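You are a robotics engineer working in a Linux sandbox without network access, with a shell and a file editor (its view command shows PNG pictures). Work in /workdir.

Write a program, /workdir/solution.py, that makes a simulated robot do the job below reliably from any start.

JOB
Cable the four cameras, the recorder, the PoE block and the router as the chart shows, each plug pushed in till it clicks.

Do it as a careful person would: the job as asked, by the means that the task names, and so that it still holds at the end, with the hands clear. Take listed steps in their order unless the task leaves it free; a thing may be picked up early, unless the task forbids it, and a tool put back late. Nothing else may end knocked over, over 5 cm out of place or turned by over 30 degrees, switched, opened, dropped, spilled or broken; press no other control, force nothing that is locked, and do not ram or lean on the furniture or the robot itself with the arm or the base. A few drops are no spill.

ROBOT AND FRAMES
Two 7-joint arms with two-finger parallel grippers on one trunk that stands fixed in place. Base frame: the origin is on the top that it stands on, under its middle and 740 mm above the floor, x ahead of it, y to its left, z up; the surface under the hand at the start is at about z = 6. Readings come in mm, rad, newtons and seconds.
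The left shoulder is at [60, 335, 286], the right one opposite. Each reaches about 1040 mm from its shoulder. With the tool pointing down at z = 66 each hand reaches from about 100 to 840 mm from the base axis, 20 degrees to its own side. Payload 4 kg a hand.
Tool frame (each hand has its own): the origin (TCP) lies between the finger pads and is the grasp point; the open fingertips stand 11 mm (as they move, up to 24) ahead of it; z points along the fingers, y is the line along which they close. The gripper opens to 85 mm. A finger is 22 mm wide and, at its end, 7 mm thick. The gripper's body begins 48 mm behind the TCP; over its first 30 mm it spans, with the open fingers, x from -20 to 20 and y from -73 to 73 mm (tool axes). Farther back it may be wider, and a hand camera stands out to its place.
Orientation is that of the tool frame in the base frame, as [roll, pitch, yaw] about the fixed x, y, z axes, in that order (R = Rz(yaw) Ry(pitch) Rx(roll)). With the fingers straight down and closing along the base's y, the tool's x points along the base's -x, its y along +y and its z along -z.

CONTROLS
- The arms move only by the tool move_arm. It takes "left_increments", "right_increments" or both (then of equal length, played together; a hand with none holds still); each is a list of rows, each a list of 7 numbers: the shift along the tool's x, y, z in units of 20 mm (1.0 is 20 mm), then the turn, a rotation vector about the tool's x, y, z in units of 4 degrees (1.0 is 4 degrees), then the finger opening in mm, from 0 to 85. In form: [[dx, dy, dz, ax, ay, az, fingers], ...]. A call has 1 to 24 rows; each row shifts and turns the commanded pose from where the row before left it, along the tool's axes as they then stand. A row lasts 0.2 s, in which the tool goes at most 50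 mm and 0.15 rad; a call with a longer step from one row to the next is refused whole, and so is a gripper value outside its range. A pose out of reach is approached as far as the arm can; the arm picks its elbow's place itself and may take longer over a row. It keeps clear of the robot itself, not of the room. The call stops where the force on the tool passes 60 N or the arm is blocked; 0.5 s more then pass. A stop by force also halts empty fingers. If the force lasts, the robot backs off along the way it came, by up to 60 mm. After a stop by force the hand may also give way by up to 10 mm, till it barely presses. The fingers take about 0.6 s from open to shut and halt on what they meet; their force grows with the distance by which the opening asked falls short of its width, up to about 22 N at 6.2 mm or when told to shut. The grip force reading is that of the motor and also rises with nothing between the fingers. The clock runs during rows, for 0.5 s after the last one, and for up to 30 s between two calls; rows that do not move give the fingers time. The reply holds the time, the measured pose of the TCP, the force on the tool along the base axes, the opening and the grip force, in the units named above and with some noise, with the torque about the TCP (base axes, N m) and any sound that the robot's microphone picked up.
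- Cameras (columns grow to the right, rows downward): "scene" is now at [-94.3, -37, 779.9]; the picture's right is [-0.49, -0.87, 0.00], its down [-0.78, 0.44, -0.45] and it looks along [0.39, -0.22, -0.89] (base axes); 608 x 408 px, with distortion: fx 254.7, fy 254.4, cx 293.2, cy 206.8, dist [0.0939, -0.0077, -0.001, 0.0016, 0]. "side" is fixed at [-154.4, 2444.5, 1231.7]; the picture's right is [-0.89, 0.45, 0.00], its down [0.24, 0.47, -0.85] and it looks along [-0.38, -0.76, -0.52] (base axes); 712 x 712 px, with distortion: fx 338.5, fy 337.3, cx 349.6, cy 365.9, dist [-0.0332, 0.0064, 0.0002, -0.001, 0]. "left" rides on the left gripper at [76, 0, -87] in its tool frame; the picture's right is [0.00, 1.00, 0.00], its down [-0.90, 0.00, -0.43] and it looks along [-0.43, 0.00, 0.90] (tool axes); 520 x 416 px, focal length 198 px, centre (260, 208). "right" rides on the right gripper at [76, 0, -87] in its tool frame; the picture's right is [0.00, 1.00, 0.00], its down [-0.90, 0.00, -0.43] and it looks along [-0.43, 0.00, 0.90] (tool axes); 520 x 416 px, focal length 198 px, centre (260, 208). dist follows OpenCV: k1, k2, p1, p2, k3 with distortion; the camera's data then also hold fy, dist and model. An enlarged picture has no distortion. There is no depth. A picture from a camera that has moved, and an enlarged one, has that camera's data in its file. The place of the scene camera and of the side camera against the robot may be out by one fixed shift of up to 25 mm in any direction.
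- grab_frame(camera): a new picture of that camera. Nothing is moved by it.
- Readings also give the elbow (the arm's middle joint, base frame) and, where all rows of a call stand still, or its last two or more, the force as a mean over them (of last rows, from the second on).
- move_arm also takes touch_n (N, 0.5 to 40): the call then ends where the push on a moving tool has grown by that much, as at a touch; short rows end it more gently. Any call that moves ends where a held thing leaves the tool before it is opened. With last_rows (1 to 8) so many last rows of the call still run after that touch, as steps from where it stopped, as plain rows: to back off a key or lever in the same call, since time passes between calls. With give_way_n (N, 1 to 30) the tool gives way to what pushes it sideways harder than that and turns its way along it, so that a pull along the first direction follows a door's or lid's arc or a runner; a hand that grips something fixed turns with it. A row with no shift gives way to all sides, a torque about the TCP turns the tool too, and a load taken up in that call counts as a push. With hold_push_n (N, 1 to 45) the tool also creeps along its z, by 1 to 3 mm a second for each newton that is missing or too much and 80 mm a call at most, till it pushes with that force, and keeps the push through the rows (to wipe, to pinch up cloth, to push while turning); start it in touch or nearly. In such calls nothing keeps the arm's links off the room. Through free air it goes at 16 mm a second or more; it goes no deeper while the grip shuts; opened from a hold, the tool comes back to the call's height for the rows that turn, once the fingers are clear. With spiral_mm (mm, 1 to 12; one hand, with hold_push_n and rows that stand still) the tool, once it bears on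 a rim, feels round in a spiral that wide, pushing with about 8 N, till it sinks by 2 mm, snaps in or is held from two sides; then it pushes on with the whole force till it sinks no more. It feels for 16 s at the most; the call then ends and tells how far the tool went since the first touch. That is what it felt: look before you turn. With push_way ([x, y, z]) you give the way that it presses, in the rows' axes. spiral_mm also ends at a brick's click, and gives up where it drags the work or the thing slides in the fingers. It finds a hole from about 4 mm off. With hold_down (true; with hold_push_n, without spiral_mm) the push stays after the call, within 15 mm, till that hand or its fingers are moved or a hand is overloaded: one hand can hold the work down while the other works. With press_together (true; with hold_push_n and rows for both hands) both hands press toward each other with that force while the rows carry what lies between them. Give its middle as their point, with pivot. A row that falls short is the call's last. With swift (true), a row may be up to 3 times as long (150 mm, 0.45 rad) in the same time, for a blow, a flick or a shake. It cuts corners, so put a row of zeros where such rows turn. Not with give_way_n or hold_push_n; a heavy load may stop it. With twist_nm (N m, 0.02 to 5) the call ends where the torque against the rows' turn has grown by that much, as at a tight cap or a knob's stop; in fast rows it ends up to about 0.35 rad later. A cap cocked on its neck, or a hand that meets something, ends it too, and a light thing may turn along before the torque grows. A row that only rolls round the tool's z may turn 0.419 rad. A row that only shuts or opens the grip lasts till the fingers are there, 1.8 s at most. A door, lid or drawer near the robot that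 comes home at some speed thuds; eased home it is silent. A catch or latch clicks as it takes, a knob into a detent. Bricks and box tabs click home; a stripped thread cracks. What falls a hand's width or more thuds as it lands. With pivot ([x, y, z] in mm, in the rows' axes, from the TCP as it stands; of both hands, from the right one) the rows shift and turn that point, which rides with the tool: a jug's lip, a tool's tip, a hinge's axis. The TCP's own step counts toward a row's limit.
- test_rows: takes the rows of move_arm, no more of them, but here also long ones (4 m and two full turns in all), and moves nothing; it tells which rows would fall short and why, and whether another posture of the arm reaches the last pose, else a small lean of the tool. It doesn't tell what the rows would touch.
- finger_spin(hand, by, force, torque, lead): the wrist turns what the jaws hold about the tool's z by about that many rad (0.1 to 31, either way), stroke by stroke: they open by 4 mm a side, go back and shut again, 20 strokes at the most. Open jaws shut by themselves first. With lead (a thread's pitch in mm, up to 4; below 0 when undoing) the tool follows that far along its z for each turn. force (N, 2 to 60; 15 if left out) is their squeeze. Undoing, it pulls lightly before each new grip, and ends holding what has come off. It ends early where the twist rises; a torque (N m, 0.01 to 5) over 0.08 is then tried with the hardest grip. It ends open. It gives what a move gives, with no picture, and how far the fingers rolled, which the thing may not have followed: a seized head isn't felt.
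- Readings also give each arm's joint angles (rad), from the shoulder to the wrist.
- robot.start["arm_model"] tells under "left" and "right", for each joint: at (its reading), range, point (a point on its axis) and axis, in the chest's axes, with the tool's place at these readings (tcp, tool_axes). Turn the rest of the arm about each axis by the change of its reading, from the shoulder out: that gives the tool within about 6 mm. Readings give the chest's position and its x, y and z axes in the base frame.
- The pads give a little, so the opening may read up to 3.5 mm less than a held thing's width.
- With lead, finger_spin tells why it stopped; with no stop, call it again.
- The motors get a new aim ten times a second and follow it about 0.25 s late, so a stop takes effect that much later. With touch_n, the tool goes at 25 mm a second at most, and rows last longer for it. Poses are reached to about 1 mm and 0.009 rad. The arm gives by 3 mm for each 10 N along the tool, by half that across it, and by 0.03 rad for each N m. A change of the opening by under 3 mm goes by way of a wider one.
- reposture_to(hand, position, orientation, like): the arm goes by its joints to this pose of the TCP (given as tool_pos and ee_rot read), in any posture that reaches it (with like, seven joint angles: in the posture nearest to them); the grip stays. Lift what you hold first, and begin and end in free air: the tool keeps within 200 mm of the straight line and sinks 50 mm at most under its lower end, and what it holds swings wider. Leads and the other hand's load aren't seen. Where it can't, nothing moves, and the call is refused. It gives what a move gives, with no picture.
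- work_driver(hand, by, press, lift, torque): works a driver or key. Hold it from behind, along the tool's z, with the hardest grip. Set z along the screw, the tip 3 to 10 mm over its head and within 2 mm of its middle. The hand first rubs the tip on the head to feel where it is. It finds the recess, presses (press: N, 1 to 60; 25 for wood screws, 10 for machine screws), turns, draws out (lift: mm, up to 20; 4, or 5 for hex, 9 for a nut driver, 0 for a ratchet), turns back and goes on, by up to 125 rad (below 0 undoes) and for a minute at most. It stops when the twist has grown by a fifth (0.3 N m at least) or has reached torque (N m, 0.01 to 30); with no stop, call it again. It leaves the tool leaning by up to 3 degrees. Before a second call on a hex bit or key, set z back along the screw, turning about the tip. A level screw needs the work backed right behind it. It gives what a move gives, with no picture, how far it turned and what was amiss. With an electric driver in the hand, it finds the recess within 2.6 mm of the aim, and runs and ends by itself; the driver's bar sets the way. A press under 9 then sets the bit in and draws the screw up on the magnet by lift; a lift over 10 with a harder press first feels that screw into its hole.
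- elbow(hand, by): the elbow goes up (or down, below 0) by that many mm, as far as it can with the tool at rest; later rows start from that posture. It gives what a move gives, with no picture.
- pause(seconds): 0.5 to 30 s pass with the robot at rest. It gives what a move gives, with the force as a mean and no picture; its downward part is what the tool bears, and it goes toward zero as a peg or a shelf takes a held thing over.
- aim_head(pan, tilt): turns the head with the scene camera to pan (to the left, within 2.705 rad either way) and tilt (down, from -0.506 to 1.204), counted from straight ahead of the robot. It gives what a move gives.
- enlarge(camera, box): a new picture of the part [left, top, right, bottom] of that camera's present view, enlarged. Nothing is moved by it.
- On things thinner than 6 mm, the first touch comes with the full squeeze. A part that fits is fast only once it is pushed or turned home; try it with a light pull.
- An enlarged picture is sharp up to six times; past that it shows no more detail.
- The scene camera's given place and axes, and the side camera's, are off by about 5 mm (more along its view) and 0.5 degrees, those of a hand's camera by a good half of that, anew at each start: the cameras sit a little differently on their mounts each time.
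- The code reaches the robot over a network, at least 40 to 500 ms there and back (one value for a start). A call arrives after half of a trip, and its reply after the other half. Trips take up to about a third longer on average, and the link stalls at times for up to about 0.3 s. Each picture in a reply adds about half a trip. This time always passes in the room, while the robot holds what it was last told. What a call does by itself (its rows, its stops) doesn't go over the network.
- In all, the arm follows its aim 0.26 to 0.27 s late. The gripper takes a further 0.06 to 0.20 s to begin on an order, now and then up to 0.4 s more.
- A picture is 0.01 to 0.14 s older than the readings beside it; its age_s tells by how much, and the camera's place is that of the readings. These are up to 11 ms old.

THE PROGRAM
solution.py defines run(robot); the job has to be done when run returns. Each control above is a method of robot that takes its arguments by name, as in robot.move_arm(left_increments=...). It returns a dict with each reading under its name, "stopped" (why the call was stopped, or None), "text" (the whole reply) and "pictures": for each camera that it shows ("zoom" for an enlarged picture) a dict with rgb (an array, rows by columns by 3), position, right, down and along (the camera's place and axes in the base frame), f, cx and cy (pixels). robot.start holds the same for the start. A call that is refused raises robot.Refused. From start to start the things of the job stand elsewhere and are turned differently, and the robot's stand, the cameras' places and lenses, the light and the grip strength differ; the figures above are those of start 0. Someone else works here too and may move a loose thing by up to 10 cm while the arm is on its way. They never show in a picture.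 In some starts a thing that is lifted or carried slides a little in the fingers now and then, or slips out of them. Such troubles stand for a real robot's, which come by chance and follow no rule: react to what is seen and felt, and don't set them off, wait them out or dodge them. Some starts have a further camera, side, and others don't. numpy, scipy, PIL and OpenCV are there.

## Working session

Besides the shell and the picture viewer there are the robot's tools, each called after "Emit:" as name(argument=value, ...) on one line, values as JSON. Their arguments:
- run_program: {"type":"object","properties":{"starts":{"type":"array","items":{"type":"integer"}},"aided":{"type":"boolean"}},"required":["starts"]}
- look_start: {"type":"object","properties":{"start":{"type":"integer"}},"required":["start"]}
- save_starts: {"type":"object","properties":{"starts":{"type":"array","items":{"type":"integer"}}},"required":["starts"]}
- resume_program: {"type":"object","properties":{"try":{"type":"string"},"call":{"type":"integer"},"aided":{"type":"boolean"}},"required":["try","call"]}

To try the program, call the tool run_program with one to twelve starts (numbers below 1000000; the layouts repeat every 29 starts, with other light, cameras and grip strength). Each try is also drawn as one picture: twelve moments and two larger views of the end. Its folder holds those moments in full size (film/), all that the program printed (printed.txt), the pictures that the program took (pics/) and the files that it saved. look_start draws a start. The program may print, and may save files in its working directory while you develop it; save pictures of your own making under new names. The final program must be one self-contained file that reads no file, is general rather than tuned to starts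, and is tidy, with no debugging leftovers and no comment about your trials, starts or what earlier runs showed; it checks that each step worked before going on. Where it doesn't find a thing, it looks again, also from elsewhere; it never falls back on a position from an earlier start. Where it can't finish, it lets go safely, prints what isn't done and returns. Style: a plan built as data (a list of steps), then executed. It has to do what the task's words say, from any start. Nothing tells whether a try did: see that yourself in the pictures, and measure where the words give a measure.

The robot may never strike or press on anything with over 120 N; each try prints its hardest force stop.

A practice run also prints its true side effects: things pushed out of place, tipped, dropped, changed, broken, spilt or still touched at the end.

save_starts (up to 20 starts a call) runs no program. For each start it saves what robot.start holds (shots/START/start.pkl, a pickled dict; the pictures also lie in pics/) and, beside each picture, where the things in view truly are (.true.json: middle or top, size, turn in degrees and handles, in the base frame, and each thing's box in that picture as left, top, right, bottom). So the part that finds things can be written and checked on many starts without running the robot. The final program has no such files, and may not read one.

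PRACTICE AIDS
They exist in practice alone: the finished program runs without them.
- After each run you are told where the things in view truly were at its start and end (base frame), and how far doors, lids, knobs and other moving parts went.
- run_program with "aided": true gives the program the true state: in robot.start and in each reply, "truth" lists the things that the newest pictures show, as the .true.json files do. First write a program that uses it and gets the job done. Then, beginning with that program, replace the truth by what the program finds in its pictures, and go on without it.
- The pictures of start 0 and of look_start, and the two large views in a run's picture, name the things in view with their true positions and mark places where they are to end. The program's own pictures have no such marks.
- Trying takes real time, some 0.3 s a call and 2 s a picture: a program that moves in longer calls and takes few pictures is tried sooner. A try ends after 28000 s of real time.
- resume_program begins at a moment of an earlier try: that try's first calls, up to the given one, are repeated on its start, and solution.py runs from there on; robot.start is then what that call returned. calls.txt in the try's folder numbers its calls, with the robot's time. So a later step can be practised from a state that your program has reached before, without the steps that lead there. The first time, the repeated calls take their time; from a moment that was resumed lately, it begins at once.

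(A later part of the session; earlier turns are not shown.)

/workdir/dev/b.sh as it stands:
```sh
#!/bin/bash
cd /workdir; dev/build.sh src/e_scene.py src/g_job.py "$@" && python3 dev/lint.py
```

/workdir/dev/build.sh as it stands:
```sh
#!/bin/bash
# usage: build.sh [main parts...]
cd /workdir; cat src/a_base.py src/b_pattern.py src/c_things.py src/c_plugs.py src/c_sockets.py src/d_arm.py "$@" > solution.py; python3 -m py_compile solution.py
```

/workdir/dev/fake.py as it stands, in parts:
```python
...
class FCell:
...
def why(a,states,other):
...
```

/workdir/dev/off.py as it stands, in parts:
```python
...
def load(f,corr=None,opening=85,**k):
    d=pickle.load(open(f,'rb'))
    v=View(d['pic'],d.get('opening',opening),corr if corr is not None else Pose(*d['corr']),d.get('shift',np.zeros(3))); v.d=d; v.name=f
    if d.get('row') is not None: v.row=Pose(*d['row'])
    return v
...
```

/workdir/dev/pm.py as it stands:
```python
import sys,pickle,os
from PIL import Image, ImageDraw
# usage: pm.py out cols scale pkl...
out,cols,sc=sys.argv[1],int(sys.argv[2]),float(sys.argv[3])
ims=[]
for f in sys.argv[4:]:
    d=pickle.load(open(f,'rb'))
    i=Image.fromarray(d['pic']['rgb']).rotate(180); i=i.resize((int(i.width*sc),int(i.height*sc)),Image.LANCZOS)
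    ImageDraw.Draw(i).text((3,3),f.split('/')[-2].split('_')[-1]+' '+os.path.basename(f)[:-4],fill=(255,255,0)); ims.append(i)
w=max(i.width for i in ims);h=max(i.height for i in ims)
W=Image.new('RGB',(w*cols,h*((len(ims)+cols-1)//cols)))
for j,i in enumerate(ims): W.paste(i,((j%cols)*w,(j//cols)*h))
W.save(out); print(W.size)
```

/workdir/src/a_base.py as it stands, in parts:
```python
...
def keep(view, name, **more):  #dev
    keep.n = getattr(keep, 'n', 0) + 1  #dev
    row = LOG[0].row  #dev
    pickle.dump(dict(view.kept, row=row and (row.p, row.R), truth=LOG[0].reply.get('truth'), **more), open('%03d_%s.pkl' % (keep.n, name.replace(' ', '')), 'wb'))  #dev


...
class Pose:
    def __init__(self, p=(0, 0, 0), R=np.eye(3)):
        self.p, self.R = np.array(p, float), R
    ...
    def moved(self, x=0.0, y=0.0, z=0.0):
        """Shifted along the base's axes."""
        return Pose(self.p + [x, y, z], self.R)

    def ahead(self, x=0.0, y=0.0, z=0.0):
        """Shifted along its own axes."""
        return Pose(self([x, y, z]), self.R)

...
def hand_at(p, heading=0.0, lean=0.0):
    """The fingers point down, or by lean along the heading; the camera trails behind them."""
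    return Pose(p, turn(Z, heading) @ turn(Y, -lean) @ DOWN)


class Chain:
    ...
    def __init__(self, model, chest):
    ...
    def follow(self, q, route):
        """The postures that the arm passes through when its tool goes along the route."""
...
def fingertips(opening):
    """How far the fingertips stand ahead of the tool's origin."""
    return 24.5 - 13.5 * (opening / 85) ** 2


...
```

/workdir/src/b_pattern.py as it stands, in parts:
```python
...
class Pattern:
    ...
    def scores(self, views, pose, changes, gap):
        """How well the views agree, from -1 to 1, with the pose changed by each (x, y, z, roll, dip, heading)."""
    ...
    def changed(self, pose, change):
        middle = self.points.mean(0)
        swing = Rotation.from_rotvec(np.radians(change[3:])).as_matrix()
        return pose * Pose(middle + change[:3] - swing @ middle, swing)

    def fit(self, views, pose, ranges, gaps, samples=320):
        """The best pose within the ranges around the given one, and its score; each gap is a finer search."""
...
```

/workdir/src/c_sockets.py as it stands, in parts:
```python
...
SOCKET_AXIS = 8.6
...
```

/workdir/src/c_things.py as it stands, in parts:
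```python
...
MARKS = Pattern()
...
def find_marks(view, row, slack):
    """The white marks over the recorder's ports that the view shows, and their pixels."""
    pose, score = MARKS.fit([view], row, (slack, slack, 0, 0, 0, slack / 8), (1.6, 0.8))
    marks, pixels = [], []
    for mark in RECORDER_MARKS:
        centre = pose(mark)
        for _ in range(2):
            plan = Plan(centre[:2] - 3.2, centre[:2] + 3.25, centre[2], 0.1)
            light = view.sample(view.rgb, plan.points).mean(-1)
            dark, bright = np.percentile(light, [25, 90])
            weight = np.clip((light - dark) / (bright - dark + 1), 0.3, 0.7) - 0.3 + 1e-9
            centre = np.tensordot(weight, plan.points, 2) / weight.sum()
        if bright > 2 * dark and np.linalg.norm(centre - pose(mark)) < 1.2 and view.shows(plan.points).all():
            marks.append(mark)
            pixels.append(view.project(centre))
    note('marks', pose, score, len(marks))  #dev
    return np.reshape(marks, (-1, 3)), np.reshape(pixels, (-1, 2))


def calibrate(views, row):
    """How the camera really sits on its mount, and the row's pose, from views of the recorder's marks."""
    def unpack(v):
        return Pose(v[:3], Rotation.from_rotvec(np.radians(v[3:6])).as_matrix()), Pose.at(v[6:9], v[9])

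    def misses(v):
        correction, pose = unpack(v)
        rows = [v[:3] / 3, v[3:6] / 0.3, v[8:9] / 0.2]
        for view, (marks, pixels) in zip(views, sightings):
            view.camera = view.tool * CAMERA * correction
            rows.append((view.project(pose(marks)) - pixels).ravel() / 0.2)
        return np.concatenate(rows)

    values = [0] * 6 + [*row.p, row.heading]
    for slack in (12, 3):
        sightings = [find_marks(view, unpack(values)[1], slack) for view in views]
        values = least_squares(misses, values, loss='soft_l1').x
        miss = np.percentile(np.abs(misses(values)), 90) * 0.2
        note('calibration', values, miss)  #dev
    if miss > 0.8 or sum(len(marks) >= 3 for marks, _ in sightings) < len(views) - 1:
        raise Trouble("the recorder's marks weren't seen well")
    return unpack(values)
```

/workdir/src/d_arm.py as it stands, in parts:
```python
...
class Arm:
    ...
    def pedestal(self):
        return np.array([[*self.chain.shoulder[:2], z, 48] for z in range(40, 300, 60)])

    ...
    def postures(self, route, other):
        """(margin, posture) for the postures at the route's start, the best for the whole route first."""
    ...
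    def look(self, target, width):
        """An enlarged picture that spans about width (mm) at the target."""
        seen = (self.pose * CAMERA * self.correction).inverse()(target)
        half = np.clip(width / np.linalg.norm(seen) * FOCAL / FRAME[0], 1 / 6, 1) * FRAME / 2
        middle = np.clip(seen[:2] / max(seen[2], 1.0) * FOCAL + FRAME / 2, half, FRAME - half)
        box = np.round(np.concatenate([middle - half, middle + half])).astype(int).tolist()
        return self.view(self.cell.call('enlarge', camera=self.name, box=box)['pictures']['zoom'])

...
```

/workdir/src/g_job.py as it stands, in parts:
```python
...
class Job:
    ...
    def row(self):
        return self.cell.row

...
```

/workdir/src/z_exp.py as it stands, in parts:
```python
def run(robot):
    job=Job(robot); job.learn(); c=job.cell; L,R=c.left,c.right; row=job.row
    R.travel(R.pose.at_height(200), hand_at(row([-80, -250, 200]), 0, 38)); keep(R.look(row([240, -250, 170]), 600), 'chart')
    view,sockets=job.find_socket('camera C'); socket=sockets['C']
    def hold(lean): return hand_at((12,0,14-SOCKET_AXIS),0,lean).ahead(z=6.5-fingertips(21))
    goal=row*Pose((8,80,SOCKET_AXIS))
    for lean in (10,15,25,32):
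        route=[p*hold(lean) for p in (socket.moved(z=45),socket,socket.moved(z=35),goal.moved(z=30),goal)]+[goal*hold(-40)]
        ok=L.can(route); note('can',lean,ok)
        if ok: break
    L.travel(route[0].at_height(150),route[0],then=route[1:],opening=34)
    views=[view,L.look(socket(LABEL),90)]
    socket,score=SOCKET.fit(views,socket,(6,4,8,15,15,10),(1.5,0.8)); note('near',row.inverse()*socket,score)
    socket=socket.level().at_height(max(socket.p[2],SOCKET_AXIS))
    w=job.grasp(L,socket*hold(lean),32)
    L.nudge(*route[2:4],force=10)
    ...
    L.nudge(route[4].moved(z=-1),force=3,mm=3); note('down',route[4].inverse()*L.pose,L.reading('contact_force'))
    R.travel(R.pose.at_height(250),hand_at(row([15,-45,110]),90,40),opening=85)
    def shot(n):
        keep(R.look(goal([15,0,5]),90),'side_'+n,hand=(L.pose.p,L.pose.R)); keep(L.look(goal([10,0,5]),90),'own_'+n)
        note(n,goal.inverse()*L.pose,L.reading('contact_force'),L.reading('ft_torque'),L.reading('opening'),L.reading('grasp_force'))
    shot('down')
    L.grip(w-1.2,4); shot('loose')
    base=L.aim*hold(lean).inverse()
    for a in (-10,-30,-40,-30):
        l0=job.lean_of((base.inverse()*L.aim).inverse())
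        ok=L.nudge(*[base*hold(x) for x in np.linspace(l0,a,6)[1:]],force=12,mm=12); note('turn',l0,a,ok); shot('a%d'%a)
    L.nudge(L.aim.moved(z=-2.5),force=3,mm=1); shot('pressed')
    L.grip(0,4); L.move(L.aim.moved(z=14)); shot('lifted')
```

Emit:
run_program(starts=[0,2,13], aided=true)

```text
start 0: the program crashed; ended at 42 s after 24 calls; force stops 0; side effects: none; picture: runs/017_start0/film.png
truly, at the start (base frame, mm): white patch lead middle [246.0, 79.0, 3.0]; first white patch plug middle [341.0, 128.0, 5.0], turned -88.0 degrees; second white patch plug middle [344.0, 36.0, 5.0], turned -88.0 degrees; red patch lead middle [193.0, -157.0, 4.0]; first red patch plug middle [294.0, -128.0, 5.0], turned -100.0 degrees; second red patch plug middle [281.0, -215.0, 12.0], turned -98.0 degrees; orange patch lead middle [152.0, 144.0, 5.0]; first orange patch plug middle [245.0, 199.0, 5.0], turned -84.0 degrees; second orange patch plug middle [252.0, 105.0, 5.0], turned -85.0 degrees; black patch lead middle [238.0, -410.0, 3.0]; first black patch plug middle [343.0, -423.0, 5.0], turned -123.0 degrees; second black patch plug middle [294.0, -501.0, 5.0], turned -123.0 degrees; purple patch lead middle [226.0, -43.0, 3.0]; first purple patch plug middle [327.0, -11.0, 5.0], turned -98.0 degrees; second purple patch plug middle [314.0, -102.0, 5.0], turned -98.0 degrees; pink patch lead middle [221.0, -271.0, 3.0]
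truly, at the end (base frame, mm): white patch lead middle [246.0, 79.0, 3.0]; first white patch plug middle [341.0, 128.0, 5.0], turned -88.0 degrees; second white patch plug middle [344.0, 36.0, 5.0], turned -88.0 degrees; red patch lead middle [193.0, -157.0, 4.0]; first red patch plug middle [294.0, -128.0, 5.0], turned -100.0 degrees; second red patch plug middle [281.0, -215.0, 12.0], turned -98.0 degrees; orange patch lead middle [152.0, 144.0, 5.0]; first orange patch plug middle [245.0, 199.0, 5.0], turned -84.0 degrees; second orange patch plug middle [252.0, 105.0, 5.0], turned -85.0 degrees; black patch lead middle [238.0, -410.0, 3.0]; first black patch plug middle [343.0, -423.0, 5.0], turned -123.0 degrees; second black patch plug middle [294.0, -501.0, 5.0], turned -123.0 degrees; purple patch lead middle [226.0, -43.0, 3.0]; first purple patch plug middle [327.0, -11.0, 5.0], turned -98.0 degrees; second purple patch plug middle [314.0, -102.0, 5.0], turned -98.0 degrees; pink patch lead middle [221.0, -271.0, 3.0]
Traceback (most recent call last):
  File "solution.py", line 1353, in run
    R.travel(R.pose.at_height(200), hand_at(row([-80, -250, 200]), 0, 38)); keep(R.look(row([240, -250, 170]), 600), 'chart')
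    ~~~~~~~~^^^^^^^^^^^^^^^^^^^^^^^^^^^^^^^^^^^^^^^^^^^^^^^^^^^^^^^^^^^^^^
  File "solution.py", line 742, in travel
    route = self.change_posture(route, then, margin, other)
  File "solution.py", line 767, in change_posture
    raise Trouble(f'the {self.name} arm has no room for its way')
<run_path>.Trouble: the right arm has no room for its way

start 2: the program crashed; ended at 39 s after 24 calls; force stops 0; side effects: none; picture: runs/017_start2/film.png
truly, at the start (base frame, mm): white patch lead middle [255.0, 98.0, 5.0]; first white patch plug middle [356.0, 143.0, 5.0], turned -91.0 degrees; second white patch plug middle [345.0, 38.0, 5.0], turned -97.0 degrees; red patch lead middle [202.0, -191.0, 3.0]; first red patch plug middle [297.0, -143.0, 5.0], turned -89.0 degrees; second red patch plug middle [299.0, -235.0, 5.0], turned -89.0 degrees; orange patch lead middle [220.0, 286.0, 3.0]; first orange patch plug middle [325.0, 268.0, 5.0], turned -125.0 degrees; second orange patch plug middle [272.0, 192.0, 5.0], turned -125.0 degrees; black patch lead middle [181.0, -443.0, 3.0]; first black patch plug middle [284.0, -415.0, 5.0], turned -101.0 degrees; second black patch plug middle [267.0, -506.0, 5.0], turned -100.0 degrees; purple patch lead middle [225.0, 9.0, 5.0]; first purple patch plug middle [326.0, -3.0, 5.0], turned -125.0 degrees; second purple patch plug middle [286.0, -81.0, 5.0], turned -122.0 degrees; pink patch lead middle [242.0, -324.0, 3.0]
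truly, at the end (base frame, mm): white patch lead middle [255.0, 98.0, 5.0]; first white patch plug middle [356.0, 142.0, 5.0], turned -92.0 degrees; second white patch plug middle [345.0, 38.0, 7.0], turned -97.0 degrees; red patch lead middle [202.0, -191.0, 3.0]; first red patch plug middle [297.0, -143.0, 5.0], turned -89.0 degrees; second red patch plug middle [299.0, -235.0, 5.0], turned -89.0 degrees; orange patch lead middle [220.0, 286.0, 3.0]; first orange patch plug middle [325.0, 268.0, 5.0], turned -125.0 degrees; second orange patch plug middle [272.0, 192.0, 5.0], turned -125.0 degrees; purple patch lead middle [225.0, 10.0, 5.0]; first purple patch plug middle [327.0, -2.0, 5.0], turned -124.0 degrees; second purple patch plug middle [286.0, -81.0, 5.0], turned -122.0 degrees; pink patch lead middle [242.0, -324.0, 3.0]; first pink patch plug middle [333.0, -268.0, 5.0], turned -84.0 degrees; second pink patch plug middle [343.0, -360.0, 5.0], turned -84.0 degrees; first red patch plug latch middle [310.0, -142.0, 10.0], turned to -0.0 degrees (shut 0.0, open 8.0)
truly, parts that move: first red patch plug latch turns from 0 (shut) to 8 (open) degrees: -0 at the start, -0 to -0 on the way, -0 at the end
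Traceback (most recent call last):
  File "solution.py", line 1353, in run
    R.travel(R.pose.at_height(200), hand_at(row([-80, -250, 200]), 0, 38)); keep(R.look(row([240, -250, 170]), 600), 'chart')
    ~~~~~~~~^^^^^^^^^^^^^^^^^^^^^^^^^^^^^^^^^^^^^^^^^^^^^^^^^^^^^^^^^^^^^^
  File "solution.py", line 742, in travel
    route = self.change_posture(route, then, margin, other)
  File "solution.py", line 767, in change_posture
    raise Trouble(f'the {self.name} arm has no room for its way')
<run_path>.Trouble: the right arm has no room for its way

start 13: the program crashed; ended at 19 s after 12 calls; force stops 0; side effects: none; picture: runs/017_start13/film.png
truly, at the start (base frame, mm): white patch lead middle [121.0, 55.0, 3.0]; first white patch plug middle [210.0, 114.0, 5.0], turned -82.0 degrees; second white patch plug middle [223.0, 23.0, 5.0], turned -82.0 degrees; red patch lead middle [208.0, -147.0, 3.0]; first red patch plug middle [304.0, -100.0, 5.0], turned -90.0 degrees; second red patch plug middle [304.0, -192.0, 5.0], turned -90.0 degrees; orange patch lead middle [146.0, 220.0, 3.0]; first orange patch plug middle [250.0, 242.0, 5.0], turned -104.0 degrees; second orange patch plug middle [228.0, 152.0, 5.0], turned -104.0 degrees; black patch lead middle [213.0, -331.0, 3.0]; first black patch plug middle [319.0, -343.0, 5.0], turned -123.0 degrees; second black patch plug middle [270.0, -421.0, 5.0], turned -122.0 degrees; purple patch lead middle [209.0, -99.0, 6.0]; first purple patch plug middle [303.0, -51.0, 5.0], turned -89.0 degrees; second purple patch plug middle [305.0, -143.0, 5.0], turned -88.0 degrees; pink patch lead middle [140.0, -200.0, 5.0]
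truly, at the end (base frame, mm): white patch lead middle [121.0, 55.0, 3.0]; red patch lead middle [208.0, -147.0, 3.0]; first red patch plug middle [304.0, -100.0, 5.0], turned -90.0 degrees; second red patch plug middle [304.0, -192.0, 5.0], turned -90.0 degrees; orange patch lead middle [146.0, 220.0, 3.0]; first orange patch plug middle [250.0, 242.0, 5.0], turned -104.0 degrees; black patch lead middle [213.0, -331.0, 3.0]; first black patch plug middle [319.0, -343.0, 5.0], turned -123.0 degrees; second black patch plug middle [270.0, -421.0, 5.0], turned -122.0 degrees; purple patch lead middle [209.0, -99.0, 6.0]; first purple patch plug middle [303.0, -51.0, 5.0], turned -89.0 degrees; second purple patch plug middle [305.0, -143.0, 5.0], turned -88.0 degrees; pink patch lead middle [140.0, -200.0, 5.0]; first pink patch plug middle [227.0, -137.0, 5.0], turned -79.0 degrees; second pink patch plug middle [243.0, -228.0, 5.0], turned -80.0 degrees; first purple patch plug latch middle [316.0, -50.0, 11.0], turned to -0.0 degrees (shut 0.0, open 8.0)
truly, parts that move: first purple patch plug latch turns from 0 (shut) to 8 (open) degrees: -0 at the start, -0 to -0 on the way, -0 at the end
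Traceback (most recent call last):
  File "solution.py", line 1352, in run
    job=Job(robot); job.learn(); c=job.cell; L,R=c.left,c.right; row=job.row
                    ~~~~~~~~~^^
  File "solution.py", line 957, in learn
    arm.learn_camera()
    ~~~~~~~~~~~~~~~~^^
  File "solution.py", line 831, in learn_camera
    self.correction, self.cell.row = calibrate([View(view.picture, 85, shift=self.shift) for view in views], row)
                                     ~~~~~~~~~^^^^^^^^^^^^^^^^^^^^^^^^^^^^^^^^^^^^^^^^^^^^^^^^^^^^^^^^^^^^^^^^^^^
  File "solution.py", line 467, in calibrate
    raise Trouble("the recorder's marks weren't seen well")
<run_path>.Trouble: the recorder's marks weren't seen well
```

```bash
cd /workdir && cat runs/017_start13/log.txt | cut -c1-160; echo; grep -v extra runs/013_start13/log.txt | head -22 | cut -c1-160; python3 dev/pm.py v/a.png 3 0.9 runs/017_start13/*cal.pkl
```

```text
   0.0 row <365.4 97.7 0.0 | 0.0 -0.0 0.0> 0.41
   0.0    travel right <370.0 -330.0 380.0 | 140.0 -0.0 180.0> margin 39.99
   3.7    travel left <408.9 97.7 220.0 | 180.0 -0.0 180.0> margin 39.99
   6.1    travel left <408.9 97.7 151.2 | 180.0 -0.0 180.0> margin 40.0
   7.5    travel left <388.9 17.7 116.2 | 135.0 -0.0 180.0> margin 40.0
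  10.2    travel left <378.9 17.7 136.2 | 180.0 14.0 180.0> margin 39.99
  13.0    travel left <388.9 17.7 116.2 | -135.0 -0.0 180.0> margin 40.0
  15.8    travel left <408.9 -62.3 151.2 | 180.0 -0.0 180.0> margin 40.0
  18.5 marks <363.9 106.2 0.0 | 0.3 -0.0 0.0> 0.67 3
  18.5 marks <365.0 105.0 0.0 | 0.5 -0.0 0.0> 0.58 3
  18.5 marks <363.5 104.3 0.0 | 0.3 -0.0 0.0> 0.54 3
  18.5 marks <368.3 92.2 0.0 | 1.5 -0.0 0.0> 0.43 3
  18.5 marks <363.5 103.2 0.0 | 0.2 -0.0 0.0> 0.64 3
  18.5 calibration [21.17, -4.81, -4.28, -4.43, -5.45, -1.13, 374.23, 103.35, -0.8, 0.09] 7.38
  18.5 marks <374.3 105.5 -0.8 | 0.5 -0.0 0.0> 0.34 2
  18.5 marks <374.4 102.8 -0.8 | 0.2 -0.0 0.0> 0.46 3
  18.5 marks <374.0 106.3 -0.8 | 0.5 -0.0 0.0> 0.27 2
  18.5 marks <373.7 104.1 -0.8 | 0.5 -0.0 0.0> 0.35 2
  18.5 marks <375.5 105.5 -0.8 | -0.3 -0.0 0.0> 0.3 2
  18.5 calibration [30.86, -6.4, -4.5, -4.95, -8.49, -1.74, 374.42, 103.43, -0.71, 0.12] 4.0

   0.0 row <365.4 97.7 0.0 | 0.0 -0.0 0.0> 0.41
   0.0    travel right <370.0 -330.0 380.0 | 140.0 -0.0 180.0> margin 39.99
   4.0    travel left <408.9 97.7 220.0 | 180.0 -0.0 180.0> margin 39.99
   6.5    travel left <408.9 97.7 151.2 | 180.0 -0.0 180.0> margin 40.0
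   7.9    travel left <388.9 17.7 116.2 | 135.0 -0.0 180.0> margin 40.0
  10.7    travel left <378.9 17.7 136.2 | 180.0 14.0 180.0> margin 39.99
  13.4    travel left <388.9 17.7 116.2 | -135.0 -0.0 180.0> margin 40.0
  16.2    travel left <408.9 -62.3 151.2 | 180.0 -0.0 180.0> margin 40.0
  19.0 marks <363.9 106.2 0.0 | 0.3 -0.0 0.0> 0.69 4
  19.0 marks <364.7 105.1 0.0 | 0.4 -0.0 0.0> 0.58 4
  19.0 marks <363.5 104.6 0.0 | 0.2 -0.0 0.0> 0.58 3
  19.0 marks <368.3 92.5 0.0 | 1.5 -0.0 0.0> 0.44 3
  19.0 marks <363.5 103.3 0.0 | 0.2 -0.0 0.0> 0.65 4
  19.0 calibration [5.11, 3.13, -4.63, -0.65, -1.75, -0.3, 367.91, 102.7, 0.33, 0.1] 5.07
  19.0 marks <368.0 103.1 0.3 | 0.2 -0.0 0.0> 0.53 3
  19.0 marks <367.8 102.2 0.3 | 0.3 -0.0 0.0> 0.63 4
  19.0 marks <368.0 104.2 0.3 | 0.1 -0.0 0.0> 0.71 4
  19.0 marks <365.9 105.7 0.3 | -0.1 -0.0 0.0> 0.53 2
  19.0 marks <368.2 103.1 0.3 | -0.0 -0.0 0.0> 0.69 4
  19.0 calibration [-1.9, 2.71, -3.13, 0.31, -0.06, 0.15, 364.45, 103.22, 0.2, 0.09] 0.21
  19.0    travel left <350.0 480.0 380.0 | 180.0 -0.0 180.0> margin 25.19
  25.8    travel right <408.1 103.2 220.0 | 180.0 -0.0 180.0> margin 39.99
(1404, 748)
```

View /workdir/v/a.png

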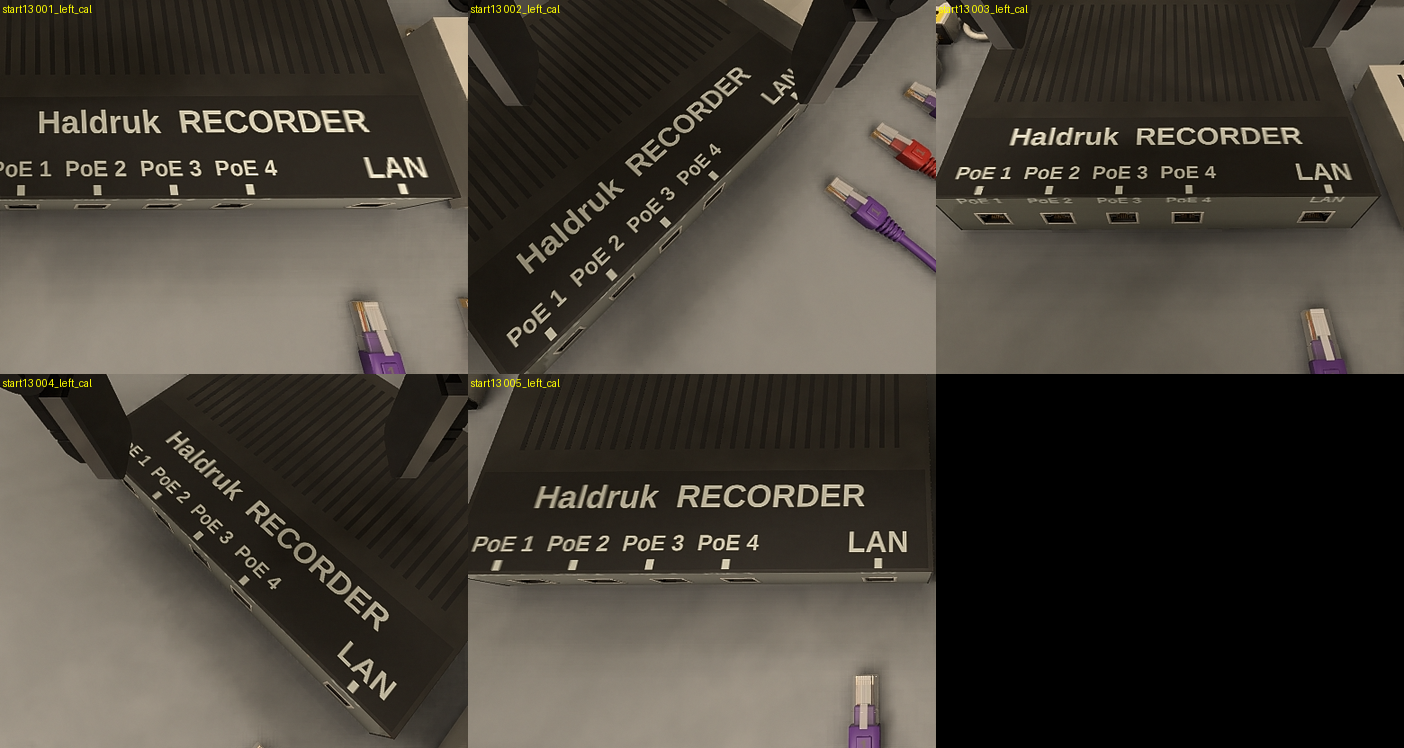

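```bash
cd /workdir && python3 - <<'E'
s=open('src/c_things.py').read()
s=s.replace('''    values = [0] * 6 + [*row.p, row.heading]
    for slack in (12, 3):
''','''    row = MARKS.fit(views, row, (14, 14, 0, 0, 0, 2), (2.5, 1.8))[0]
    values = [0] * 6 + [*row.p, row.heading]
    for slack in (5, 2.5):
''')
open('src/c_things.py','w').write(s)
E
cat > dev/t_cal.py <<'E'
exec(open('/workdir/dev/off.py').read())
import time
for r in sorted(glob.glob('runs/01[37]_*'))+sys.argv[1:]:
    for h in ('left','right'):
        fs=sorted(glob.glob(f'{r}/*{h}_cal.pkl'))[:5]
        if len(fs)<5: continue
        for d in ((0,0),(6,-7),(-7,6)):
            vs=[load(f,Pose()) for f in fs]
            if h=='left':
                for v in vs: v.__init__(v.picture,85,shift=np.array([.2,1,.4]))
            t=time.time()
            try: c,p=calibrate(vs,vs[0].row.moved(*d)); print(r,h,c,p,round(time.time()-t,1))
            except Trouble as e: print(r,h,d,'FAIL')
E
python3 dev/t_cal.py
```

```text
runs/013_start0 left <2.1 1.2 -0.7 | 0.4 0.1 0.3> <422.5 42.5 -0.0 | 0.2 -0.0 0.0> 2.5
runs/013_start0 left <2.1 0.6 -0.7 | 0.4 0.1 0.1> <422.5 42.6 -0.1 | 0.2 -0.0 0.0> 2.5
runs/013_start0 left <2.0 0.6 -0.8 | 0.4 0.1 0.1> <414.8 53.1 0.2 | 0.0 -0.0 0.0> 2.5
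runs/013_start0 right (0, 0) FAIL
runs/013_start0 right (6, -7) FAIL
runs/013_start0 right <-3.5 -2.2 -0.6 | 0.1 0.0 -0.2> <414.5 53.3 0.1 | 0.0 -0.0 0.0> 2.2
runs/013_start13 left <-3.7 -0.1 -2.5 | 0.2 0.2 -0.6> <373.9 93.8 -0.2 | -0.2 0.0 0.0> 2.9
runs/013_start13 left <-3.6 0.2 -2.6 | 0.2 0.2 -0.5> <373.8 93.8 -0.2 | -0.2 0.0 0.0> 3.0
runs/013_start13 left <-3.7 -0.3 -2.5 | 0.2 0.2 -0.6> <373.8 93.8 -0.3 | -0.2 0.0 0.0> 3.0
runs/013_start13 right (0, 0) FAIL
runs/013_start13 right (6, -7) FAIL
runs/013_start13 right <0.6 -0.3 -1.5 | -0.1 0.1 0.2> <364.4 103.0 1.0 | -0.0 0.0 0.0> 2.6
runs/013_start2 left <0.1 1.4 -0.1 | -0.1 -0.1 -0.0> <423.8 43.2 0.4 | 0.0 -0.0 0.0> 2.7
runs/013_start2 left <0.0 1.1 -0.0 | -0.1 -0.1 -0.1> <423.8 43.2 0.3 | 0.0 -0.0 0.0> 2.9
runs/013_start2 left <-0.0 1.2 0.4 | -0.1 -0.1 -0.0> <416.0 53.6 0.0 | -0.1 0.0 0.0> 2.9
runs/013_start2 right (0, 0) FAIL
runs/013_start2 right (6, -7) FAIL
runs/013_start2 right <-0.8 -3.7 -4.6 | -0.1 -0.2 -0.3> <414.6 53.6 0.2 | -0.0 0.0 0.0> 2.5
runs/013_start6 left <-1.0 1.2 -0.1 | -0.1 0.0 0.2> <365.0 -46.8 0.2 | 0.1 -0.0 0.0> 2.4
runs/013_start6 left <-1.0 1.2 -0.1 | -0.1 0.0 0.2> <365.0 -46.8 0.2 | 0.1 -0.0 0.0> 2.9
runs/013_start6 left <-1.0 1.2 -0.1 | -0.1 0.0 0.2> <365.0 -46.8 0.2 | 0.1 -0.0 0.0> 3.0
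runs/013_start6 right (0, 0) FAIL
runs/013_start6 right <0.6 2.2 0.7 | 0.3 -0.1 -0.3> <374.3 -48.6 2.7 | -0.6 0.0 0.0> 2.9
runs/013_start6 right (-7, 6) FAIL
runs/017_start0 left (0, 0) FAIL
runs/017_start0 left (6, -7) FAIL
runs/017_start0 left <1.8 0.0 0.0 | 0.4 0.2 0.0> <414.8 53.0 -0.6 | 0.0 -0.0 0.0> 2.5
runs/017_start0 right (0, 0) FAIL
runs/017_start0 right (6, -7) FAIL
runs/017_start0 right <-3.4 -2.1 -0.8 | 0.1 -0.0 -0.2> <414.6 53.4 0.3 | 0.0 -0.0 0.0> 2.0
runs/017_start13 left (0, 0) FAIL
runs/017_start13 left (6, -7) FAIL
runs/017_start13 left (-7, 6) FAIL
runs/017_start2 left (0, 0) FAIL
runs/017_start2 left <-0.7 1.3 -0.2 | -0.3 0.1 -0.1> <423.6 43.2 0.4 | 0.1 -0.0 0.0> 2.4
runs/017_start2 left <-0.9 0.7 0.3 | -0.2 0.1 -0.2> <415.8 53.5 0.1 | 0.1 -0.0 0.0> 2.4
runs/017_start2 right (0, 0) FAIL
runs/017_start2 right (6, -7) FAIL
runs/017_start2 right <-0.8 -3.5 -4.9 | -0.0 -0.1 -0.2> <414.4 53.5 0.1 | -0.0 0.0 0.0> 2.4
```

```bash
cd /workdir && python3 - <<'E'
s=open('src/c_things.py').read()
s=s.replace('''    row = MARKS.fit(views, row, (14, 14, 0, 0, 0, 2), (2.5, 1.8))[0]
    values = [0] * 6 + [*row.p, row.heading]
    for slack in (5, 2.5):
''','''    values = [0] * 6 + [*row.p, row.heading]
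    for slack in (16, 6, 2):
''')
s=s.replace('''    pose, score = MARKS.fit([view], row, (slack, slack, 0, 0, 0, slack / 8), (1.6, 0.8))
''','''    steps = np.arange(-slack, slack + 0.1, 0.7)
    grid = np.array([(x, y, 0, 0, 0, heading) for x in steps for y in steps for heading in (-0.8, 0, 0.8)])
    best = grid[MARKS.scores([view], row, grid, 0.9).argmax()]
    pose, score = MARKS.fit([view], MARKS.changed(row, best), (1.5, 1.5, 0, 0, 0, 1), (0.8,), 96)
''')
open('src/c_things.py','w').write(s)
E
python3 dev/t_cal.py
```

```text
runs/013_start0 left <2.0 0.6 -0.8 | 0.4 0.1 0.1> <414.8 53.1 0.2 | 0.0 -0.0 0.0> 2.0
runs/013_start0 left <2.0 0.6 -0.8 | 0.4 0.1 0.1> <414.8 53.1 0.2 | 0.0 -0.0 0.0> 1.8
runs/013_start0 left <2.0 0.6 -0.8 | 0.4 0.1 0.1> <414.8 53.1 0.2 | 0.0 -0.0 0.0> 1.8
runs/013_start0 right <-3.5 -2.2 -0.5 | 0.1 0.0 -0.2> <414.5 53.3 0.1 | 0.0 -0.0 0.0> 1.9
runs/013_start0 right <-3.5 -2.2 -0.6 | 0.1 0.0 -0.2> <414.5 53.3 0.1 | 0.0 -0.0 0.0> 1.9
runs/013_start0 right <-3.5 -2.2 -0.6 | 0.1 0.0 -0.2> <414.5 53.3 0.1 | 0.0 -0.0 0.0> 1.9
runs/013_start13 left <-2.0 2.6 -3.2 | 0.2 -0.0 0.2> <365.0 105.0 0.2 | 0.1 -0.0 0.0> 1.9
runs/013_start13 left (6, -7) FAIL
runs/013_start13 left <-2.0 2.6 -3.2 | 0.2 -0.0 0.2> <365.0 105.0 0.2 | 0.1 -0.0 0.0> 1.9
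runs/013_start13 right <0.6 -0.3 -1.5 | -0.1 0.1 0.2> <364.4 103.0 1.0 | -0.0 0.0 0.0> 2.1
runs/013_start13 right <0.6 -0.3 -1.5 | -0.1 0.1 0.2> <364.4 103.0 1.0 | -0.0 0.0 0.0> 2.0
runs/013_start13 right <0.6 -0.3 -1.5 | -0.1 0.1 0.2> <364.4 103.0 1.0 | -0.0 0.0 0.0> 1.9
runs/013_start2 left <-0.0 1.2 0.4 | -0.1 -0.1 -0.0> <416.0 53.6 0.0 | -0.1 0.0 0.0> 2.4
runs/013_start2 left <-0.0 1.2 0.4 | -0.1 -0.1 -0.0> <416.0 53.6 0.0 | -0.1 0.0 0.0> 2.3
runs/013_start2 left <-0.0 1.2 0.4 | -0.1 -0.1 -0.0> <416.0 53.6 0.0 | -0.1 0.0 0.0> 2.1
runs/013_start2 right <-0.8 -3.7 -4.6 | -0.1 -0.2 -0.3> <414.6 53.6 0.2 | -0.0 0.0 0.0> 2.0
runs/013_start2 right <-0.8 -3.7 -4.6 | -0.1 -0.2 -0.3> <414.6 53.6 0.2 | -0.0 0.0 0.0> 2.3
runs/013_start2 right <-0.8 -3.7 -4.6 | -0.1 -0.2 -0.3> <414.6 53.6 0.2 | -0.0 0.0 0.0> 2.1
runs/013_start6 left <-1.0 1.2 -0.1 | -0.1 0.0 0.2> <365.0 -46.8 0.2 | 0.1 -0.0 0.0> 2.3
runs/013_start6 left <-1.0 1.2 -0.1 | -0.1 0.0 0.2> <365.0 -46.8 0.2 | 0.1 -0.0 0.0> 2.4
runs/013_start6 left <-1.0 1.2 -0.1 | -0.1 0.0 0.2> <365.0 -46.8 0.2 | 0.1 -0.0 0.0> 2.6
runs/013_start6 right <1.1 1.4 3.2 | -0.3 0.1 -0.2> <364.5 -46.8 -0.2 | 0.1 -0.0 0.0> 2.6
runs/013_start6 right <1.1 1.4 3.2 | -0.3 0.1 -0.2> <364.5 -46.8 -0.2 | 0.1 -0.0 0.0> 2.6
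runs/013_start6 right <1.1 1.4 3.2 | -0.3 0.1 -0.2> <364.5 -46.8 -0.2 | 0.1 -0.0 0.0> 2.6
runs/017_start0 left <1.8 0.0 0.0 | 0.4 0.2 0.0> <414.8 53.0 -0.6 | 0.0 -0.0 0.0> 2.5
runs/017_start0 left <1.8 0.0 0.0 | 0.4 0.2 0.0> <414.8 53.0 -0.6 | 0.0 -0.0 0.0> 2.5
runs/017_start0 left <1.8 0.0 0.0 | 0.4 0.2 0.0> <414.8 53.0 -0.6 | 0.0 -0.0 0.0> 2.2
runs/017_start0 right <-3.4 -2.1 -0.8 | 0.1 -0.0 -0.2> <414.6 53.4 0.3 | 0.0 -0.0 0.0> 2.1
runs/017_start0 right <-3.4 -2.1 -0.8 | 0.1 -0.0 -0.2> <414.6 53.4 0.3 | 0.0 -0.0 0.0> 2.5
runs/017_start0 right <-3.4 -2.1 -0.8 | 0.1 -0.0 -0.2> <414.6 53.4 0.3 | 0.0 -0.0 0.0> 2.2
runs/017_start13 left <-2.2 2.3 -3.1 | 0.2 -0.1 0.1> <365.1 104.9 0.0 | 0.1 -0.0 0.0> 2.4
runs/017_start13 left (6, -7) FAIL
runs/017_start13 left <-2.2 2.3 -3.1 | 0.2 -0.1 0.1> <365.1 104.9 0.0 | 0.1 -0.0 0.0> 2.4
runs/017_start2 left <-0.9 0.7 0.3 | -0.2 0.1 -0.2> <415.8 53.5 0.1 | 0.1 -0.0 0.0> 2.3
runs/017_start2 left <-0.9 0.7 0.3 | -0.2 0.1 -0.2> <415.8 53.5 0.1 | 0.1 -0.0 0.0> 2.3
runs/017_start2 left <-0.9 0.7 0.3 | -0.2 0.1 -0.2> <415.8 53.5 0.1 | 0.1 -0.0 0.0> 2.2
runs/017_start2 right <-0.8 -3.5 -4.9 | -0.0 -0.1 -0.2> <414.4 53.5 0.1 | -0.0 0.0 0.0> 1.9
runs/017_start2 right <-0.8 -3.5 -4.9 | -0.0 -0.1 -0.2> <414.4 53.5 0.1 | -0.0 0.0 0.0> 1.9
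runs/017_start2 right <-0.8 -3.5 -4.9 | -0.0 -0.1 -0.2> <414.4 53.5 0.1 | -0.0 0.0 0.0> 2.0
```

```bash
cd /workdir && sed -i 's/for slack in (16, 6, 2):/for slack in (20, 6, 2):/' src/c_things.py && cat > dev/t_pivot.py <<'E'
exec(open('/workdir/dev/fake.py').read())
def hold(lean): return hand_at((12,0,14-SOCKET_AXIS),0,lean).ahead(z=6.5-fingertips(21))
for k,sx in ((0,(112,80)),(2,(30,63)),(13,(145,89)),(6,(114,80)),(9,(14,130)),(6,(4,128))):
    c=FCell(k); row=c.row; L,R=c.left,c.right
    socket=row*Pose((*sx,SOCKET_AXIS)); goal=row*Pose((8,80,SOCKET_AXIS))
    out=[]
    for lean in (-30,-15,0,10,20,30):
        route=[p*hold(lean) for p in (socket.moved(z=45),socket,socket.moved(z=35),goal.moved(z=30),goal)]
        b=L.postures(route,R.pedestal())[0]; out.append((lean,round(b[0])))
    print(k,sx,out)
    for a in (-30,-35,-40):
        route=[goal*hold(10),goal*hold(a)]; b=L.postures(route,R.pedestal())[0]; print('   ',a,round(b[0]),why(L,L.chain.follow(b[1],route),R.pedestal()))
    for p in (hand_at(row([15,-45,110]),90,40),hand_at(row([15,-45,110]),90,30),hand_at(row([-30,-250,200]),0,30),hand_at(row([-20,-250,240]),0,30)):
        b=R.postures([p],L.pedestal())[0]; print('   R',round(b[0]),why(R,R.chain.follow(b[1],[p]),L.pedestal()))
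E
python3 dev/t_pivot.py
```

```text
0 (112, 80) [(-30, -31), (-15, -143), (0, 21), (10, 40), (20, 40), (30, 40)]
    -30 14 {'hand-ob2': 19, 'link-ob4': 9}
    -35 -2 {'hand-ob2': 19, 'link-ob4': -7}
    -40 -17 {'j5': -10, 'hand-ob2': 18, 'link-ob4': -22}
   R 40 {}
   R 40 {}
   R 40 {'j4': 20}
   R 39 {}
2 (30, 63) [(-30, -3), (-15, 32), (0, 40), (10, 40), (20, 40), (30, 40)]
    -30 14 {'hand-ob2': 19, 'link-ob4': 9}
    -35 -2 {'hand-ob2': 19, 'link-ob4': -7}
    -40 -17 {'j5': -10, 'hand-ob2': 18, 'link-ob4': -22}
   R 40 {}
   R 40 {}
   R 40 {'j4': 20}
   R 39 {}
13 (145, 89) [(-30, -180), (-15, -180), (0, -59), (10, 18), (20, 31), (30, -32)]
    -30 14 {'hand-ob2': 19, 'link-ob4': 9}
    -35 -2 {'hand-ob2': 19, 'link-ob4': -7}
    -40 -17 {'hand-ob2': 18, 'link-ob4': -22}
   R 40 {}
   R 40 {}
   R 40 {}
   R 39 {}
6 (114, 80) [(-30, -51), (-15, -143), (0, 20), (10, 40), (20, 40), (30, 40)]
    -30 14 {'hand-ob2': 19, 'link-ob4': 9}
    -35 -2 {'hand-ob2': 19, 'link-ob4': -7}
    -40 -17 {'hand-ob2': 18, 'link-ob4': -22}
   R 40 {}
   R 40 {}
   R -34 {'j4': -16}
   R 27 {'j4': 9}
9 (14, 130) [(-30, -34), (-15, -38), (0, 39), (10, 39), (20, 39), (30, -31)]
    -30 14 {'hand-ob2': 19, 'link-ob4': 9}
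    -35 -2 {'j5': 4, 'hand-ob2': 19, 'link-ob4': -7}
    -40 -17 {'j5': 1, 'hand-ob2': 18, 'link-ob4': -22}
   R 40 {}
   R 40 {}
   R 40 {}
   R 40 {}
6 (4, 128) [(-30, -82), (-15, 25), (0, 40), (10, 40), (20, 39), (30, 40)]
    -30 14 {'hand-ob2': 19, 'link-ob4': 9}
    -35 -2 {'hand-ob2': 19, 'link-ob4': -7}
    -40 -17 {'hand-ob2': 18, 'link-ob4': -22}
   R 40 {}
   R 40 {}
   R -34 {'j4': -16}
   R 27 {'j4': 9}
```

```bash
cd /workdir && python3 - <<'E'
s=open('src/z_exp.py').read()
s=s.replace("hand_at(row([-80, -250, 200]), 0, 38)); keep(R.look(row([240, -250, 170]), 600), 'chart')","hand_at(row([-20, -250, 240]), 0, 30)); keep(R.look(row([240, -250, 200]), 600), 'chart')")
s=s.replace("+[goal*hold(-40)]","+[goal*hold(-28)]").replace("(10,15,25,32)","(10,20,0)").replace("(-10,-30,-40,-30)","(-10,-25,-36,-26)").replace("Pose((8,80,","Pose((6,84,")
open('src/z_exp.py','w').write(s)
E
dev/b.sh src/z_exp.py
```

```text
undefined set()
unused defs {'viewpoint', 'cast'}
unknown self/arm attrs set()
unused globals set()
```

Emit:
run_program(starts=[0,2,13])

```text
start 0: the program ran to its end; ended at 115 s after 67 calls; force stops 0; side effects: none; picture: runs/018_start0/film.png
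truly, at the start (base frame, mm): white patch lead middle [246.0, 79.0, 3.0]; first white patch plug middle [341.0, 128.0, 5.0], turned -88.0 degrees; second white patch plug middle [344.0, 36.0, 5.0], turned -88.0 degrees; red patch lead middle [193.0, -157.0, 4.0]; first red patch plug middle [294.0, -128.0, 5.0], turned -100.0 degrees; second red patch plug middle [281.0, -215.0, 12.0], turned -98.0 degrees; orange patch lead middle [152.0, 144.0, 5.0]; first orange patch plug middle [245.0, 199.0, 5.0], turned -84.0 degrees; second orange patch plug middle [252.0, 105.0, 5.0], turned -85.0 degrees; black patch lead middle [238.0, -410.0, 3.0]; first black patch plug middle [343.0, -423.0, 5.0], turned -123.0 degrees; second black patch plug middle [294.0, -501.0, 5.0], turned -123.0 degrees; purple patch lead middle [226.0, -43.0, 3.0]; first purple patch plug middle [327.0, -11.0, 5.0], turned -98.0 degrees; second purple patch plug middle [314.0, -102.0, 5.0], turned -98.0 degrees; pink patch lead middle [221.0, -271.0, 3.0]
truly, at the end (base frame, mm): white patch lead middle [246.0, 79.0, 3.0]; first white patch plug middle [341.0, 128.0, 5.0], turned -88.0 degrees; second white patch plug middle [344.0, 36.0, 5.0], turned -88.0 degrees; red patch lead middle [193.0, -157.0, 4.0]; first red patch plug middle [294.0, -128.0, 5.0], turned -100.0 degrees; second red patch plug middle [281.0, -215.0, 12.0], turned -98.0 degrees; orange patch lead middle [152.0, 144.0, 5.0]; first orange patch plug middle [245.0, 199.0, 5.0], turned -84.0 degrees; second orange patch plug middle [252.0, 105.0, 5.0], turned -85.0 degrees; black patch lead middle [238.0, -410.0, 3.0]; first black patch plug middle [343.0, -423.0, 5.0], turned -123.0 degrees; second black patch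 plug middle [294.0, -501.0, 5.0], turned -123.0 degrees; purple patch lead middle [226.0, -43.0, 3.0]; first purple patch plug middle [327.0, -11.0, 5.0], turned -98.0 degrees; second purple patch plug middle [314.0, -102.0, 5.0], turned -98.0 degrees; pink patch lead middle [221.0, -271.0, 3.0]

start 2: the program ran to its end; ended at 104 s after 67 calls; force stops 0; side effects: rig cam c socket is still touched; picture: runs/018_start2/film.png
truly, at the start (base frame, mm): white patch lead middle [255.0, 98.0, 5.0]; first white patch plug middle [356.0, 143.0, 5.0], turned -91.0 degrees; second white patch plug middle [345.0, 38.0, 5.0], turned -97.0 degrees; red patch lead middle [202.0, -191.0, 3.0]; first red patch plug middle [297.0, -143.0, 5.0], turned -89.0 degrees; second red patch plug middle [299.0, -235.0, 5.0], turned -89.0 degrees; orange patch lead middle [220.0, 286.0, 3.0]; first orange patch plug middle [325.0, 268.0, 5.0], turned -125.0 degrees; second orange patch plug middle [272.0, 192.0, 5.0], turned -125.0 degrees; black patch lead middle [181.0, -443.0, 3.0]; first black patch plug middle [284.0, -415.0, 5.0], turned -101.0 degrees; second black patch plug middle [267.0, -506.0, 5.0], turned -100.0 degrees; purple patch lead middle [225.0, 9.0, 5.0]; first purple patch plug middle [326.0, -3.0, 5.0], turned -125.0 degrees; second purple patch plug middle [286.0, -81.0, 5.0], turned -122.0 degrees; pink patch lead middle [242.0, -324.0, 3.0]
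truly, at the end (base frame, mm): white patch lead middle [255.0, 98.0, 5.0]; first white patch plug middle [356.0, 142.0, 5.0], turned -92.0 degrees; second white patch plug middle [346.0, 39.0, 7.0], turned -97.0 degrees; red patch lead middle [202.0, -191.0, 3.0]; first red patch plug middle [297.0, -143.0, 5.0], turned -89.0 degrees; second red patch plug middle [299.0, -235.0, 5.0], turned -89.0 degrees; orange patch lead middle [220.0, 286.0, 3.0]; first orange patch plug middle [325.0, 268.0, 5.0], turned -125.0 degrees; second orange patch plug middle [272.0, 192.0, 5.0], turned -125.0 degrees; purple patch lead middle [226.0, 10.0, 5.0]; first purple patch plug middle [330.0, -2.0, 5.0], turned -123.0 degrees; second purple patch plug middle [285.0, -80.0, 5.0], turned -122.0 degrees; pink patch lead middle [242.0, -324.0, 3.0]; first pink patch plug middle [333.0, -268.0, 5.0], turned -84.0 degrees; second pink patch plug middle [343.0, -360.0, 5.0], turned -84.0 degrees; second bench bullet lead socket middle [444.0, 137.0, 26.0], turned -90.0 degrees

start 13: the program ran to its end; ended at 113 s after 65 calls; force stops 0; side effects: rig cam c socket is still touched; picture: runs/018_start13/film.png
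truly, at the start (base frame, mm): white patch lead middle [121.0, 55.0, 3.0]; first white patch plug middle [210.0, 114.0, 5.0], turned -82.0 degrees; second white patch plug middle [223.0, 23.0, 5.0], turned -82.0 degrees; red patch lead middle [208.0, -147.0, 3.0]; first red patch plug middle [304.0, -100.0, 5.0], turned -90.0 degrees; second red patch plug middle [304.0, -192.0, 5.0], turned -90.0 degrees; orange patch lead middle [146.0, 220.0, 3.0]; first orange patch plug middle [250.0, 242.0, 5.0], turned -104.0 degrees; second orange patch plug middle [228.0, 152.0, 5.0], turned -104.0 degrees; black patch lead middle [213.0, -331.0, 3.0]; first black patch plug middle [319.0, -343.0, 5.0], turned -123.0 degrees; second black patch plug middle [270.0, -421.0, 5.0], turned -122.0 degrees; purple patch lead middle [209.0, -99.0, 6.0]; first purple patch plug middle [303.0, -51.0, 5.0], turned -89.0 degrees; second purple patch plug middle [305.0, -143.0, 5.0], turned -88.0 degrees; pink patch lead middle [140.0, -200.0, 5.0]
truly, at the end (base frame, mm): white patch lead middle [121.0, 55.0, 3.0]; first white patch plug middle [210.0, 114.0, 5.0], turned -82.0 degrees; second white patch plug middle [223.0, 23.0, 5.0], turned -82.0 degrees; red patch lead middle [208.0, -147.0, 3.0]; first red patch plug middle [304.0, -100.0, 5.0], turned -90.0 degrees; orange patch lead middle [146.0, 220.0, 3.0]; first orange patch plug middle [250.0, 242.0, 5.0], turned -104.0 degrees; second orange patch plug middle [228.0, 152.0, 5.0], turned -104.0 degrees; purple patch lead middle [209.0, -99.0, 6.0]; first purple patch plug middle [303.0, -51.0, 5.0], turned -89.0 degrees; second purple patch plug middle [305.0, -143.0, 5.0], turned -88.0 degrees; pink patch lead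 middle [140.0, -200.0, 5.0]; first pink patch plug middle [227.0, -137.0, 5.0], turned -79.0 degrees; second bench bullet lead socket middle [419.0, 188.0, 42.0], turned -90.0 degrees; first bench bullet lead socket middle [416.0, 176.0, 12.0], turned -89.0 degrees; second bench bullet lead middle [499.0, 156.0, 12.0]
```

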